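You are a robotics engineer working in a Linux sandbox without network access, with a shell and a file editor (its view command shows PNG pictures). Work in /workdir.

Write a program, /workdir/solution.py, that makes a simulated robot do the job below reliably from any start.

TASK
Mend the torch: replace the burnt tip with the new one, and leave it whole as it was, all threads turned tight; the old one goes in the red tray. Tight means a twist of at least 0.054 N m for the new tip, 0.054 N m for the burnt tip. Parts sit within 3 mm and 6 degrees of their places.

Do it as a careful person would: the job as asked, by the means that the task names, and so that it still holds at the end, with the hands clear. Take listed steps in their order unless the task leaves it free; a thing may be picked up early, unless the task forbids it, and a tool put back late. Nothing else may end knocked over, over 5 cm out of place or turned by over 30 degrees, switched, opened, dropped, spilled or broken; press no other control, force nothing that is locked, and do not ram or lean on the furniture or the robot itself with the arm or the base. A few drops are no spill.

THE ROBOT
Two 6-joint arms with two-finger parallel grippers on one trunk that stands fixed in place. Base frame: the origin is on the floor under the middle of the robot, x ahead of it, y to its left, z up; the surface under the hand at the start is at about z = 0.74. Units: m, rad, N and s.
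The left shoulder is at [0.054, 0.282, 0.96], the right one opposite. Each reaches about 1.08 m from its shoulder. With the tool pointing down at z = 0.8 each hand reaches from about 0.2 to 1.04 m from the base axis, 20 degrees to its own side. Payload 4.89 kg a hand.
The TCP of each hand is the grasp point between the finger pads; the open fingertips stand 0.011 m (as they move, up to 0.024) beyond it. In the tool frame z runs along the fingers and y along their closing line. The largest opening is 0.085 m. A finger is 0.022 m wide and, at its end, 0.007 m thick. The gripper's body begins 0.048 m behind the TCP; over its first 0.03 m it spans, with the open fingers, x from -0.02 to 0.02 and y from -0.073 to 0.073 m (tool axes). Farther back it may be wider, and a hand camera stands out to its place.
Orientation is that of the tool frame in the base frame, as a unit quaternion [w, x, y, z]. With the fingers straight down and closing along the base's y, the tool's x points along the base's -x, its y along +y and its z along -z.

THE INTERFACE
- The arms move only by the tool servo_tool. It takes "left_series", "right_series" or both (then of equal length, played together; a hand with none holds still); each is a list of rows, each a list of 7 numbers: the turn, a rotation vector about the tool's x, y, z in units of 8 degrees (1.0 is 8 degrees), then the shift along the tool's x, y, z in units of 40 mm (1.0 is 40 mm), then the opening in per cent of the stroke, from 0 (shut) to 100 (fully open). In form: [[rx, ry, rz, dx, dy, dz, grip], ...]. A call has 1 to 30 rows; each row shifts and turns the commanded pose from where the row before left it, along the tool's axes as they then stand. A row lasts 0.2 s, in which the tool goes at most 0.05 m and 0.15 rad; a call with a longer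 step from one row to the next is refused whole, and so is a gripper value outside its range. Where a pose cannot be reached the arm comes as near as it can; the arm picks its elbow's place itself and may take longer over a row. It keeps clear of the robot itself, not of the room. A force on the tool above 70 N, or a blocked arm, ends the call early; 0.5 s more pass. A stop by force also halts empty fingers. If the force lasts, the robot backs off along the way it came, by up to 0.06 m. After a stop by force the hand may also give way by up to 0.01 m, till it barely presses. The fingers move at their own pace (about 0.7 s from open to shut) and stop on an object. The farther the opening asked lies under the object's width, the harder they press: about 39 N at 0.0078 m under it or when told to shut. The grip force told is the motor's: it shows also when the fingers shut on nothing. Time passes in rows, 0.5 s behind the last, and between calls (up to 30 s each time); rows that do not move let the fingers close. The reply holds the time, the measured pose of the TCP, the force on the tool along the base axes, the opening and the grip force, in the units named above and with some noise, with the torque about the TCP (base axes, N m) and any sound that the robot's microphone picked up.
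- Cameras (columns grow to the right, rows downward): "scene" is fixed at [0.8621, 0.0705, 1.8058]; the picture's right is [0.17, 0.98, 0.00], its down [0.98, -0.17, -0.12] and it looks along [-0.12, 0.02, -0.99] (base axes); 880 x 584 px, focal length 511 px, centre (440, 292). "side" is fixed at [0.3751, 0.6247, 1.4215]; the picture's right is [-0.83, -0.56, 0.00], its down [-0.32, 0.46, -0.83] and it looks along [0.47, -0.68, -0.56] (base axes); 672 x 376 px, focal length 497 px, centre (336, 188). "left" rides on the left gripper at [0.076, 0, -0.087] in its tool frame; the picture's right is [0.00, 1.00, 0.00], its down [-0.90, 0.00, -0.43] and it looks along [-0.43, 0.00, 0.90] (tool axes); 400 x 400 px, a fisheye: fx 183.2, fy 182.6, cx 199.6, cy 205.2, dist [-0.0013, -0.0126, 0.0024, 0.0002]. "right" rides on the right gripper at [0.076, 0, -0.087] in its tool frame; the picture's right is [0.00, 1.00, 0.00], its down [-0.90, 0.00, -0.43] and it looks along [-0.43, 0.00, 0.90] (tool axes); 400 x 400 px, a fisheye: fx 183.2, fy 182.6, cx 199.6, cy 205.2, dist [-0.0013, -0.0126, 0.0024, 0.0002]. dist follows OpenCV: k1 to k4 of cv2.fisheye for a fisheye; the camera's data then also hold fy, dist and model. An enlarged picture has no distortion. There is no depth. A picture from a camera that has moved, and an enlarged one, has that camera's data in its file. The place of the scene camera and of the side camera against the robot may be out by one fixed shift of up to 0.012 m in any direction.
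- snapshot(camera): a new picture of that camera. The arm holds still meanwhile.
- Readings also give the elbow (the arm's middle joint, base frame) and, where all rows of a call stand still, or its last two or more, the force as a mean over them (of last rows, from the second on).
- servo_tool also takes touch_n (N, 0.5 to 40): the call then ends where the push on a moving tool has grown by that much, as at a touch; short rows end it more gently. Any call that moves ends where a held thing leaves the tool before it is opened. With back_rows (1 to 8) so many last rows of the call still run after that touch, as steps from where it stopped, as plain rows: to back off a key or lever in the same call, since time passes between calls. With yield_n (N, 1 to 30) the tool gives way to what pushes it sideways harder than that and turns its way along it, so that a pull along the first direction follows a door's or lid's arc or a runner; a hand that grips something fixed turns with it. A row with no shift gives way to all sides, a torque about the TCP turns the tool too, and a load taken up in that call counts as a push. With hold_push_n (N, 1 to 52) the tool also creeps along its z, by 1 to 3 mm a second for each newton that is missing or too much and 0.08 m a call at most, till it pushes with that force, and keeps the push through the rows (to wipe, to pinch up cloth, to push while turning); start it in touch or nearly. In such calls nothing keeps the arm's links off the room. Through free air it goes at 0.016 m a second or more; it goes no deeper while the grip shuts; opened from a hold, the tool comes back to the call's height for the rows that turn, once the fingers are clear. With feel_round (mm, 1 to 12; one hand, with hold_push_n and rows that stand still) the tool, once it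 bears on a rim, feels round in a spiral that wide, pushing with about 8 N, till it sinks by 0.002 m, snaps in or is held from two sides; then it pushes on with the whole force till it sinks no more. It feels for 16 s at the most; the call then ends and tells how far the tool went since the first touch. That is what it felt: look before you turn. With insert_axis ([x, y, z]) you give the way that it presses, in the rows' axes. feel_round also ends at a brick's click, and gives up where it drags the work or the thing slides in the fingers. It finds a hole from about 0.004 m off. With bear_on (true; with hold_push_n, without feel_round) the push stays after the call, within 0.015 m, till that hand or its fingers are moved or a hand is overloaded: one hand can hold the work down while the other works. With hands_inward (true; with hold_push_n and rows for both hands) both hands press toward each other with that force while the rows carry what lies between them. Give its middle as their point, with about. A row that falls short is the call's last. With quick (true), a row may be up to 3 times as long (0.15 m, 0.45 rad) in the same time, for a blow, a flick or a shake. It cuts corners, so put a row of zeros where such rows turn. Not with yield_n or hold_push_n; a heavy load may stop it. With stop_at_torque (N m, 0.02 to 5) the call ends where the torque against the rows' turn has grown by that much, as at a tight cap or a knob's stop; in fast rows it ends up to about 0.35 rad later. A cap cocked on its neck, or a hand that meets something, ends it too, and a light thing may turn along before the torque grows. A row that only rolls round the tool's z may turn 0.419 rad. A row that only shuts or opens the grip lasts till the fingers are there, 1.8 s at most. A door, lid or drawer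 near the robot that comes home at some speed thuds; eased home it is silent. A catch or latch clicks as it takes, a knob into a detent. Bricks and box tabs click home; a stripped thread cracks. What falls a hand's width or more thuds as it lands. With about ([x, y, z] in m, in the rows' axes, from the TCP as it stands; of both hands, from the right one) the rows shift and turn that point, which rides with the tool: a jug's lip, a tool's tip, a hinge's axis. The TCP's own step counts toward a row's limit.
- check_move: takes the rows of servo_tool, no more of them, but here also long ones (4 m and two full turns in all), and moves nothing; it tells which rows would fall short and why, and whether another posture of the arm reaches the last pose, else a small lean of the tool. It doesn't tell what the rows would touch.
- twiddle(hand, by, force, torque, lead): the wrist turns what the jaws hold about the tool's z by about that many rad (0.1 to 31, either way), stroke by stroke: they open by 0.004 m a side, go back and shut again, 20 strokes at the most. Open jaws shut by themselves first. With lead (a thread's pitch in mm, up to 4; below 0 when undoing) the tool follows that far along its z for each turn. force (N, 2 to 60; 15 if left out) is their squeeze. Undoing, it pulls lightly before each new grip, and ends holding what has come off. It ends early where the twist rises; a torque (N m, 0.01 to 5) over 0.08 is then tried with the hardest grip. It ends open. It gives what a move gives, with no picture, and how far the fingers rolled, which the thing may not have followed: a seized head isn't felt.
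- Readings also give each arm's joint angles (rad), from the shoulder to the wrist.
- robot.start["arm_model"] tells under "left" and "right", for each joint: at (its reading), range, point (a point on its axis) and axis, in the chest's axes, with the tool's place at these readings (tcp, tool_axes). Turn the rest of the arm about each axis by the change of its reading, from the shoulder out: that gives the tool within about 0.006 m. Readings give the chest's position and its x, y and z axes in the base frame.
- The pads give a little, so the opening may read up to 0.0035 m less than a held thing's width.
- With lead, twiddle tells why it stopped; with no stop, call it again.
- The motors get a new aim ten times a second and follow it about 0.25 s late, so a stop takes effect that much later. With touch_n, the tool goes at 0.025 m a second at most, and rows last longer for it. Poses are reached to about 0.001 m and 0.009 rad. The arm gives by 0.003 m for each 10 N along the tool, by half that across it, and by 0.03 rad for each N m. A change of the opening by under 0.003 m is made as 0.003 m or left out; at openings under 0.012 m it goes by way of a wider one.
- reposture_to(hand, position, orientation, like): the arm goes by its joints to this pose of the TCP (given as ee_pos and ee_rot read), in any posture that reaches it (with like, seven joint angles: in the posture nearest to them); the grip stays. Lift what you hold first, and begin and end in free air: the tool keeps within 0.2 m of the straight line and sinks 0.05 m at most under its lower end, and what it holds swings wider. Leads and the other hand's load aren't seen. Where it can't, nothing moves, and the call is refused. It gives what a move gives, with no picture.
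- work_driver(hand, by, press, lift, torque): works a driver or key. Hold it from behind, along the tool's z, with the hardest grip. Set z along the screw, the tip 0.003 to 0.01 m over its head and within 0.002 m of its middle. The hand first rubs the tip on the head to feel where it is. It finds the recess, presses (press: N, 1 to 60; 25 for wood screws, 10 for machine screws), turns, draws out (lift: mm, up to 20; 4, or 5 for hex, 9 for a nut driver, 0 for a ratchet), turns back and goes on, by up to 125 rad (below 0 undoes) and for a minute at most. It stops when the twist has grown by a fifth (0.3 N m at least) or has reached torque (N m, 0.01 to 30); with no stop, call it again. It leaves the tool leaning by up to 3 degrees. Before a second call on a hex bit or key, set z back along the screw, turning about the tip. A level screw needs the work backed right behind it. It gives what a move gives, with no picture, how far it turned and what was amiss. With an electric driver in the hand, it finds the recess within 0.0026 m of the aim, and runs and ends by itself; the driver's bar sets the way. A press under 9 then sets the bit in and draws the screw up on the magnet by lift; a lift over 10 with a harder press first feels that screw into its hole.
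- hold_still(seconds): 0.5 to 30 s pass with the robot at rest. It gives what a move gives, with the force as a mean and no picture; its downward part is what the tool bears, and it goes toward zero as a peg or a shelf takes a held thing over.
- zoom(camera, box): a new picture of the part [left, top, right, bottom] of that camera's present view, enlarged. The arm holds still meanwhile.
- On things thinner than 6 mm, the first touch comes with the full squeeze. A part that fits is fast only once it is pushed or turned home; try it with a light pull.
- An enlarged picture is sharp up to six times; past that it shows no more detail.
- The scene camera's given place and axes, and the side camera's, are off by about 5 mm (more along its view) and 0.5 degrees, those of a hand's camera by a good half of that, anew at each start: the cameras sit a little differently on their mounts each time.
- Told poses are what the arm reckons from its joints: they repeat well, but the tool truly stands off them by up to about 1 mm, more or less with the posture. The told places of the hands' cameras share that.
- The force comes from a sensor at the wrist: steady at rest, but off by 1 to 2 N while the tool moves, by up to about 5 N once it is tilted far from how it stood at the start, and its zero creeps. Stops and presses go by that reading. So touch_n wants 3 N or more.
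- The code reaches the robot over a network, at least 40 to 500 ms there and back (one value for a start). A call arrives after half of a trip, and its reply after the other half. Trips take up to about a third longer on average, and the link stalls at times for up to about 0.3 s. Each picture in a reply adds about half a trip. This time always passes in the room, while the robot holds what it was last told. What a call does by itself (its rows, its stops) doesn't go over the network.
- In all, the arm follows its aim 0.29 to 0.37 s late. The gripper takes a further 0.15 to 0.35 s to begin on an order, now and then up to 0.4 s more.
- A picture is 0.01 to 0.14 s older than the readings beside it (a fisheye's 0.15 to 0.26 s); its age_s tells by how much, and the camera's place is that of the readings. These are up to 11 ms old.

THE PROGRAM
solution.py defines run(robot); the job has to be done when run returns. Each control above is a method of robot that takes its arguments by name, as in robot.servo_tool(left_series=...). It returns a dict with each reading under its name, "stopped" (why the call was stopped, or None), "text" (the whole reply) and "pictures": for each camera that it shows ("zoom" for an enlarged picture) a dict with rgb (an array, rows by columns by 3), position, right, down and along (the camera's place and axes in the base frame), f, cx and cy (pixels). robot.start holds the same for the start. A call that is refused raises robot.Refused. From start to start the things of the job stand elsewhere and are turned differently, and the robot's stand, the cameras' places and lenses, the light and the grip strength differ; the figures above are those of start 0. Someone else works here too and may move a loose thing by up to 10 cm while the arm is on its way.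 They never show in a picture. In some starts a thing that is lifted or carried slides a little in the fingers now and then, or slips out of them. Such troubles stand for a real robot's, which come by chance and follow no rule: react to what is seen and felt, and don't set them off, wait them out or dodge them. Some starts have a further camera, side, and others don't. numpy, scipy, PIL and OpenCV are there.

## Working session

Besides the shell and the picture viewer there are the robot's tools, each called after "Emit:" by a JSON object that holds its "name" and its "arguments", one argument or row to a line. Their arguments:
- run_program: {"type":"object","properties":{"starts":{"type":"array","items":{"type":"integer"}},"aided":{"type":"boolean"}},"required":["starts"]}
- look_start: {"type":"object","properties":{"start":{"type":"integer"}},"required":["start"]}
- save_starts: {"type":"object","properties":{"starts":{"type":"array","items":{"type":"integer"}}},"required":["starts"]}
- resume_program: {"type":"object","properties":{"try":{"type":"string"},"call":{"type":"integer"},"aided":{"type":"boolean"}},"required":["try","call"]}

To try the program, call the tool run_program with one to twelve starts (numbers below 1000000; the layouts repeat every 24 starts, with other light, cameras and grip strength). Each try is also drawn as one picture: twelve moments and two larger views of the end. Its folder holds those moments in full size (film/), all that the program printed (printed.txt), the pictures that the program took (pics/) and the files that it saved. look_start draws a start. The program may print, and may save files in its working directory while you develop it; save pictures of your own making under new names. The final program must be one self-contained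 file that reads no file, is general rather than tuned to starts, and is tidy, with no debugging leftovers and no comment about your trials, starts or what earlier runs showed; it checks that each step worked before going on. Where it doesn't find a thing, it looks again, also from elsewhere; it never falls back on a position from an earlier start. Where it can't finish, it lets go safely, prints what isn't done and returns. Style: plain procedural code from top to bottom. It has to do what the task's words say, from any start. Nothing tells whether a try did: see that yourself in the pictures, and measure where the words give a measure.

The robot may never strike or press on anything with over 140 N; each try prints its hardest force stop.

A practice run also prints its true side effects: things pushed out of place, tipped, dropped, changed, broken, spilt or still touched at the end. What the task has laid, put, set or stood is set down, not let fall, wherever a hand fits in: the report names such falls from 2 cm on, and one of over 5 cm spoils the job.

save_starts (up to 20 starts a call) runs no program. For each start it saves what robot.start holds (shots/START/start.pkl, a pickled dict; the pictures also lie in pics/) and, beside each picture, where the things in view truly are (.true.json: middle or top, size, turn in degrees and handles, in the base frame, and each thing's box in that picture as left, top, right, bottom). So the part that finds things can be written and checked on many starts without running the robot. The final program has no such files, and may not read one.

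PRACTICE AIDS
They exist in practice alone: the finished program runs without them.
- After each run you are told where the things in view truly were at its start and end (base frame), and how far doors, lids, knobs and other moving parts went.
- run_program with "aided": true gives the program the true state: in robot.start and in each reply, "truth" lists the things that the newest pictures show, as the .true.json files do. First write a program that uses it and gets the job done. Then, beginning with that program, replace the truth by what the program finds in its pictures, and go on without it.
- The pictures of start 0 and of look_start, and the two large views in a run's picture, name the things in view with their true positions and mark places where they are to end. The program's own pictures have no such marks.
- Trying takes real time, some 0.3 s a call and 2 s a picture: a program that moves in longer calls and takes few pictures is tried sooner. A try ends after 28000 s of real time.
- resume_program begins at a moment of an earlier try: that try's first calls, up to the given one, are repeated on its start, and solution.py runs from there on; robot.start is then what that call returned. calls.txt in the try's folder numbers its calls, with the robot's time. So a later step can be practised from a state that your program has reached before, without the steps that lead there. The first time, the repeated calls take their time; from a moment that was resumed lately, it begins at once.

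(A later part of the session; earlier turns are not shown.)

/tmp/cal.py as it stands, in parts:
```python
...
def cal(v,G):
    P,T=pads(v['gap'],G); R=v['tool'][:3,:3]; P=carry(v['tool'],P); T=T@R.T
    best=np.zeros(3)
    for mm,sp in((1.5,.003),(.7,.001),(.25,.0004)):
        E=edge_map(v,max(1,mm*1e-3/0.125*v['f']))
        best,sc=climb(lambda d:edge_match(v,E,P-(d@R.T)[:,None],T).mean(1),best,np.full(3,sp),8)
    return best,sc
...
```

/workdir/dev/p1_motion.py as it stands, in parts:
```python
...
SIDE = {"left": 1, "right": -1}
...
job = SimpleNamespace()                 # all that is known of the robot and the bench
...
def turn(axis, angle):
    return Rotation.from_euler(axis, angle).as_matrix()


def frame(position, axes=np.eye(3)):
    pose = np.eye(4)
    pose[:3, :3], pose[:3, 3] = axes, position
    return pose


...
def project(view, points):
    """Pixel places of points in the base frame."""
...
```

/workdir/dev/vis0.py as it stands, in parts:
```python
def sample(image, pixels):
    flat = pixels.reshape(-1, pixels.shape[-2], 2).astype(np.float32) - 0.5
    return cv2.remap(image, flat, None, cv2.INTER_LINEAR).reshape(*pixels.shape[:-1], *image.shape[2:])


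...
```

```bash
cd /workdir
cat > /tmp/col.py <<'E'
exec(open('/tmp/cal.py').read().split("if __name__")[0])
import matplotlib
E
python3 -c "import matplotlib" 2>&1; cat > /tmp/load.py <<'E'
exec(open('/tmp/cal.py').read().split("if __name__")[0])
import os,json
def load():
    if os.path.exists('/tmp/surv.pkl'): return pickle.load(open('/tmp/surv.pkl','rb'))
    D={}; G=[.011,0,.00705,.0375,.0002]
    for f in sorted(glob.glob('/workdir/runs/009*/views.pkl')):
        V=pickle.load(open(f,'rb')); s=int(f.split('start')[1].split('/')[0])
        for h in SIDE:
            d=cal([v for v in V if v['tag']=='fingers' and v['hand']==h][1],G)[0]
            for v in V:
                if v['hand']==h: v['position']=v['position']+v['tool'][:3,:3]@d
        T={}
        for v in V:
            for t in v['truth'] or []:
                if t['name']=='red tray' and 'top' not in t: continue
                T[t['name']]=t
        D[s]=(V,T)
    pickle.dump(D,open('/tmp/surv.pkl','wb')); return D
E
cat > /tmp/col.py <<'E'
exec(open('/tmp/load.py').read())
D=load()
def f(c): c=c.astype(float)+8; return np.log([c[0]/c[1],c[2]/c[1],c.mean()/128])
for s,(V,T) in D.items():
    A=np.array(T['torch shroud']['centre']); A[2]=.74
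    for i in (1,5):
        v=[v for v in V if v['tag']=='survey'][i]
        P={'mat':A+[-.08,-.2,0],'tip':np.array(T['new tip']['centre']),'tray':np.array(T['red tray']['top']),'trig':A+[0,-.14,.06],'plate':A+[-.032,-.14,.008],'tail':A+[0,-.248,.04]}
        print(s,i,' '.join(f"{k}{f(sample(v['rgb'],project(v,p[None]))[0])}" for k,p in P.items()))
E
python3 /tmp/col.py
```

```text
Traceback (most recent call last):
  File "<string>", line 1, in <module>
    import matplotlib
ModuleNotFoundError: No module named 'matplotlib'
12 1 mat[-0.18 -0.11  0.11] tip[ 0.42 -0.4   0.05] tray[ 0.79 -0.19 -0.31] trig[ 0.98 -0.37  0.06] plate[-0.28  0.35 -0.22] tail[ 0.17 -0.62  0.09]
12 5 mat[-0.15 -0.12  0.17] tip[ 0.43 -0.46 -0.06] tray[ 0.85 -0.17 -0.29] trig[ 0.95 -0.34  0.04] plate[-0.21  0.31 -0.1 ] tail[ 0.21 -0.68  0.04]
13 1 mat[-0.17 -0.13  0.18] tip[ 0.4  -0.43  0.03] tray[ 0.84 -0.17 -0.25] trig[ 0.91 -0.32 -0.05] plate[-0.22  0.29 -0.17] tail[ 0.18 -0.58 -0.08]
13 5 mat[-0.13 -0.12  0.06] tip[ 0.4  -0.47 -0.19] tray[ 0.94 -0.19 -0.25] trig[ 0.83 -0.22  0.11] plate[-0.17  0.29 -0.11] tail[ 0.17 -0.54  0.18]
16 1 mat[-0.14 -0.09  0.12] tip[ 0.28 -0.35  0.24] tray[ 0.   -0.03 -0.66] trig[ 0.62 -0.15  0.12] plate[ 0.04  0.   -1.01] tail[ 0.16 -0.67  0.12]
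16 5 mat[ 0.03 -0.07 -0.59] tip[ 0.37 -0.36  0.25] tray[ 0.87 -0.19 -0.05] trig[ 0.08 -0.04 -0.03] plate[ 0.35 -0.12 -0.93] tail[ 0.18 -0.61  0.25]
17 1 mat[-0.21 -0.08  0.03] tip[ 0.35 -0.36 -0.13] tray[ 0.71 -0.08 -0.22] trig[ 0.92 -0.38 -0.03] plate[-0.33  0.41 -0.37] tail[ 0.15 -0.72 -0.1 ]
17 5 mat[-0.21 -0.09  0.32] tip[ 0.27 -0.29  0.11] tray[ 0.86 -0.13 -0.06] trig[ 0.92 -0.37  0.1 ] plate[-0.28  0.39  0.01] tail[ 0.08 -0.45  0.04]
19 1 mat[-0.18 -0.11  0.1 ] tip[ 0.34 -0.35 -0.16] tray[ 0.87 -0.19 -0.37] trig[ 0.9  -0.29 -0.18] plate[-0.25  0.33 -0.39] tail[ 0.17 -0.72 -0.2 ]
19 5 mat[-0.17 -0.14  0.16] tip[ 0.33 -0.4  -0.11] tray[ 0.9  -0.25 -0.28] trig[ 0.92 -0.38  0.01] plate[-0.24  0.3  -0.14] tail[ 0.14 -0.61 -0.05]
20 1 mat[-0.2  -0.12  0.04] tip[ 0.06 -0.12  0.47] tray[ 0.78 -0.16 -0.32] trig[ 0.94 -0.35 -0.16] plate[-0.1   0.12 -0.19] tail[ 0.    0.   -2.77]
20 5 mat[-0.2  -0.09  0.11] tip[ 0.13 -0.21  0.48] tray[ 0.79 -0.14 -0.28] trig[ 0.89 -0.3  -0.02] plate[-0.27  0.36 -0.21] tail[ 0.1  -0.4  -0.26]
21 1 mat[-0.21 -0.11  0.18] tip[ 0.36 -0.39  0.12] tray[ 0.78 -0.15 -0.25] trig[ 0.93 -0.36 -0.05] plate[-0.07  0.1   0.01] tail[ 0.    0.   -2.77]
21 5 mat[-0.19 -0.13 -0.01] tip[ 0.42 -0.5  -0.29] tray[ 0.82 -0.16 -0.42] trig[ 0.94 -0.34 -0.17] plate[-0.27  0.34 -0.35] tail[-0.04 -0.09 -1.  ]
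23 1 mat[-0.18 -0.13  0.05] tip[ 0.06 -0.15  0.32] tray[ 0.74 -0.12 -0.32] trig[ 0.88 -0.31 -0.26] plate[-0.1   0.1  -0.21] tail[ 0.13 -0.43 -0.21]
23 5 mat[-0.17 -0.09  0.11] tip[ 0.13 -0.23  0.28] tray[ 0.82 -0.12 -0.19] trig[ 0.86 -0.25  0.08] plate[-0.19  0.31 -0.15] tail[ 0.11 -0.48  0.08]
26 1 mat[-0.17 -0.12  0.15] tip[ 0.34 -0.28  0.09] tray[ 0.73 -0.15 -0.21] trig[ 0.84 -0.24  0.  ] plate[-0.04  0.1   0.21] tail[ 0.16 -0.46 -0.17]
26 5 mat[-0.18 -0.12 -0.03] tip[ 0.27 -0.3   0.29] tray[ 0.79 -0.17 -0.32] trig[ 0.65 -0.14  0.13] plate[ 0.04  0.16 -0.45] tail[ 0.17 -0.6   0.05]
4 1 mat[-0.13 -0.09  0.19] tip[ 0.21 -0.3   0.31] tray[ 0.72 -0.1  -0.13] trig[ 0.37 -0.07  0.38] plate[ 0.63 -0.17 -0.4 ] tail[ 0.12 -0.56  0.29]
4 5 mat[-0.08 -0.05 -0.09] tip[ 0.33 -0.36 -0.13] tray[ 0.78 -0.13 -0.15] trig[ 0.44 -0.07  0.22] plate[ 0.66 -0.13 -0.17] tail[ 0.05 -0.43  0.17]
5 1 mat[-0.18 -0.1   0.15] tip[ 0.12 -0.23  0.46] tray[ 0.82 -0.14 -0.26] trig[ 0.98 -0.37 -0.14] plate[-0.26  0.36 -0.21] tail[ 0.14 -0.51 -0.17]
5 5 mat[-0.16 -0.11  0.17] tip[ 0.36 -0.39  0.17] tray[ 0.89 -0.21 -0.19] trig[ 0.94 -0.34  0.  ] plate[-0.19  0.31 -0.15] tail[ 0.16 -0.6  -0.04]
6 1 mat[-0.2  -0.13 -0.06] tip[ 0.38 -0.41 -0.12] tray[ 0.86 -0.22 -0.28] trig[ 0.91 -0.35 -0.01] plate[-0.29  0.34 -0.32] tail[ 0.17 -0.69 -0.26]
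6 5 mat[-0.12 -0.14  0.21] tip[ 0.43 -0.4  -0.11] tray[ 1.01 -0.22 -0.24] trig[ 1.03 -0.48  0.  ] plate[-0.21  0.35 -0.14] tail[ 0.23 -0.72 -0.06]
```

```bash
cd /workdir/dev; cat > p2_rough.py <<'E'
HUES = {"blue": (126, 25, 0.25), "red": (-16, 14, 0.55), "copper": (-49, 15, 0.25), "brass": (-75, 14, 0.35)}
CELL = 0.003
BENCH = np.stack(np.meshgrid(np.arange(0.3, 1.2, CELL), np.arange(-0.6, 0.7, CELL), indexing="ij"), -1)
TABLE = 0.74

TORCH_PATCHES = [("red", 0.06, 0.123, 0.159, 0.007, 1.0), ("red", 0.06, 0.1, 0.18, 0.03, -1.0),
                 ("blue", 0.008, 0.032, 0.22, 0.04, 4.0), ("blue", 0.008, 0.02, 0.232, 0.052, -4.0),
                 ("brass", 0.038, 0.24, 0.255, 0.008, 0.7)]
TRAY_PATCHES = [("red", height, -half, half, half - 0.015, weight) for height in (0.0, 0.03)
                for half, weight in ((0.06, 2.0), (0.075, -1.5))]


def sample(image, pixels):
    flat = pixels.reshape(-1, pixels.shape[-2], 2).astype(np.float32) - 0.5
    return cv2.remap(image, flat, None, cv2.INTER_LINEAR).reshape(*pixels.shape[:-1], *image.shape[2:])


def chroma(view):
    """Red and blue against green, and brightness, all as logarithms."""
    red, green, blue = np.log(cv2.GaussianBlur(view["rgb"].astype(np.float32), (0, 0), 0.7) + 8).transpose(2, 0, 1)
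    return np.dstack([red - green, blue - green, green])


def tint(view, colour):
    """For each pixel, from 0 to 1: has it this colour?"""
    red, blue, light = chroma(view).transpose(2, 0, 1)
    if colour in HUES:
        hue, width, saturation = HUES[colour]
        off = (np.degrees(np.arctan2(blue, red)) - hue + 180) % 360 - 180
        return np.exp(-0.5 * (off / width) ** 2) * np.clip(np.hypot(red, blue) / saturation, 0, 1) ** 2
    mat = job.mat[view["hand"]]
    bare = np.exp(-0.5 * (np.hypot(red - mat[0], blue - mat[1]) / 0.065) ** 4) * np.clip((light - mat[2] + 1.1) * 4, 0, 1)
    return bare.astype(np.float32)


def in_sight(view, pixels):
    """Which places of a hand camera's picture lie in its round field and beside the open fingers."""
    u, v = np.moveaxis((pixels - [view["cx"], view["cy"]]) / view["f"], -1, 0)
    return (np.hypot(u, v) < 1.02) & ((v < 0.13) | (np.abs(u) < 0.27) & (v < 0.5))


def at_height(places, height):
    return np.concatenate([places, np.full_like(places[..., :1], job.table + height)], -1)


def plan_view(views, colour, height):
    """The bench from above at a height: how far the views agree on a colour."""
    total, count = 0, 0
    for view in views:
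        pixels = project(view, at_height(BENCH, height))
        seen = in_sight(view, pixels)
        total, count = total + seen * sample(tint(view, colour), pixels), count + seen
    return (total / (count + 0.5)).astype(np.float32)


def match_patches(views, patches):
    """Where on the bench, and turned how, coloured rectangles fit best."""
    plans = {key: plan_view(views, *key) for key in {patch[:2] for patch in patches}}
    reach = int(max(patch[3] for patch in patches) / CELL) + 12
    grid = np.stack(np.mgrid[-reach:reach + 1, -reach:reach + 1], -1) * CELL
    best = (-np.inf, None)
    for yaw in np.radians(np.arange(0, 360, 3)):
        x, y = np.moveaxis(grid @ turn("z", yaw)[:2, :2], -1, 0)
        kernels = dict.fromkeys(plans, 0)
        for colour, height, start, end, half, weight in patches:
            inside = (x > start) & (x < end) & (np.abs(y) < half)
            kernels[colour, height] += weight * inside / inside.sum()
        score = sum(cv2.filter2D(plans[key], -1, kernel, borderType=cv2.BORDER_CONSTANT) for key, kernel in kernels.items())
        if score.max() > best[0]:
            best = score.max(), frame(at_height(BENCH.reshape(-1, 2)[score.argmax()], 0), turn("z", yaw))
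    return best


def blobs(views, colour):
    plan = plan_view(views, colour, 0.01)
    score = cv2.GaussianBlur(plan, (0, 0), 0.004 / CELL) - cv2.GaussianBlur(plan, (0, 0), 0.015 / CELL)
    peaks = (score == ndimage.maximum_filter(score, 15)) & (score > 0.02)
    order = np.argsort(-score[peaks])
    return BENCH[peaks][order], score[peaks][order]


def stack_up(views):
    """Points that fill whatever stands on the bench: all that no view has shown against the bare mat."""
    bares = [cv2.erode(tint(view, "mat"), np.ones((2, 2))) for view in views]
    places, points = BENCH[::3, ::3].reshape(-1, 2), []
    for height in np.arange(0.002, 0.3, 0.009):
        free = np.zeros(len(places), bool)
        for view, bare in zip(views, bares):
            pixels = project(view, at_height(places, height))
            free |= in_sight(view, pixels) & (sample(bare, pixels) > 0.6)
        if not points:
            free |= places[:, 0] < np.percentile(places[free, 0], 1)
        places = places[~free]
        points.append(at_height(places, height))
    return np.concatenate(points)
E
cat > /tmp/t1.py <<'E'
exec(open('/tmp/load.py').read()); exec(open('/workdir/dev/p2_rough.py').read())
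import time
D=load(); job.table=.74; ims=[]
for s,(V,T) in D.items():
    t0=time.time()
    S=[v for v in V if v['tag']=='survey']; job.mat={}
    for h in SIDE:
        c=[]
        for v in S:
            if v['hand']==h:
                px=project(v,at_height(BENCH[50:200:4,100:300:4].reshape(-1,2),0)); c.append(sample(chroma(v),px)[in_sight(v,px)])
        job.mat[h]=np.median(np.concatenate(c),0)
    A=np.array(T['torch shroud']['centre'])
    sc,P=match_patches(S,TORCH_PATCHES); o=f"{s} torch {sc:.2f} {(P[:2,3]-A[:2])*1e3} {np.degrees(np.arctan2(P[1,0],P[0,0])):.0f}"
    sc,P=match_patches(S,TRAY_PATCHES); o+=f" tray {sc:.2f} {(P[:2,3]-T['red tray']['top'][:2])*1e3} {(np.degrees(np.arctan2(P[1,0],P[0,0]))-T['red tray']['yaw']+90)%180-90:.0f}"
    B,b=blobs(S,'copper'); e=np.linalg.norm(B-T['new tip']['centre'][:2],axis=1)*1e3
    o+=f" tip {e[:3].round()} {b[:3]}"
    H=stack_up(S); im=np.zeros(BENCH[::3,::3].shape[:2]); ij=np.round((H[:,:2]-BENCH[0,0])/.009).astype(int); im[ij[:,0],ij[:,1]]=H[:,2]-.74+.02
    ims.append(cv2.applyColorMap(cv2.resize((np.sqrt(im/.32)*255).clip(0,255).astype(np.uint8),None,fx=3.5,fy=3.5,interpolation=0),cv2.COLORMAP_TURBO))
    print(o,len(H),job.mat['left'],f'{time.time()-t0:.1f}s')
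cv2.imwrite('/tmp/a.png',np.vstack([np.hstack(ims[i:i+3]) for i in range(0,12,3)]))
E
python3 /tmp/t1.py
```

```text
12 torch 1.75 [1. 4.] -90 tray 1.54 [1. 0.] 2 tip [  4. 375. 554.] [0.51 0.2  0.19] 110707 [-0.19 -0.12  5.22] 7.2s
13 torch 1.66 [0. 4.] -90 tray 1.49 [3. 1.] 0 tip [  6. 367. 325.] [0.56 0.33 0.26] 121905 [-0.17 -0.13  5.1 ] 5.8s
16 torch 1.76 [-1.  1.] -90 tray 1.37 [-1.  1.] 1 tip [  4. 152. 648.] [0.52 0.17 0.14] 182971 [-0.17 -0.1   5.11] 5.4s
17 torch 1.72 [-1.  3.] -90 tray 1.28 [-2. -2.] 1 tip [  6. 782. 941.] [0.53 0.18 0.17] 113536 [-0.22 -0.08  5.13] 5.2s
19 torch 1.69 [1. 3.] -90 tray 1.45 [ 1. -1.] 0 tip [  5. 845. 193.] [0.47 0.13 0.13] 125748 [-0.2  -0.12  5.03] 5.9s
20 torch 1.65 [1. 2.] -90 tray 1.54 [3. 1.] 0 tip [  8. 555. 308.] [0.42 0.11 0.08] 84595 [-0.21 -0.12  5.05] 5.3s
21 torch 1.60 [-2.  2.] -90 tray 1.50 [1. 0.] 3 tip [  4. 207. 493.] [0.57 0.13 0.13] 80740 [-0.22 -0.1   5.12] 5.0s
23 torch 1.64 [0. 3.] -90 tray 1.49 [4. 1.] 1 tip [ 10. 523. 599.] [0.46 0.19 0.18] 105732 [-0.19 -0.13  5.01] 5.1s
26 torch 1.58 [2. 3.] -90 tray 1.45 [2. 1.] 0 tip [  9. 463. 443.] [0.45 0.36 0.25] 127147 [-0.17 -0.12  5.05] 4.9s
4 torch 1.58 [0. 2.] -90 tray 1.34 [-2. -1.] -1 tip [  6. 693. 656.] [0.48 0.18 0.17] 188638 [-0.17 -0.11  5.04] 5.0s
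5 torch 1.72 [1. 1.] -90 tray 1.46 [ 3. -2.] 1 tip [  6. 528. 505.] [0.52 0.3  0.21] 104198 [-0.2  -0.11  5.12] 4.7s
6 torch 1.65 [-1.  2.] -90 tray 1.51 [ 2. -1.] 0 tip [  5. 300. 562.] [0.45 0.26 0.2 ] 105923 [-0.2  -0.13  5.11] 4.5s
```

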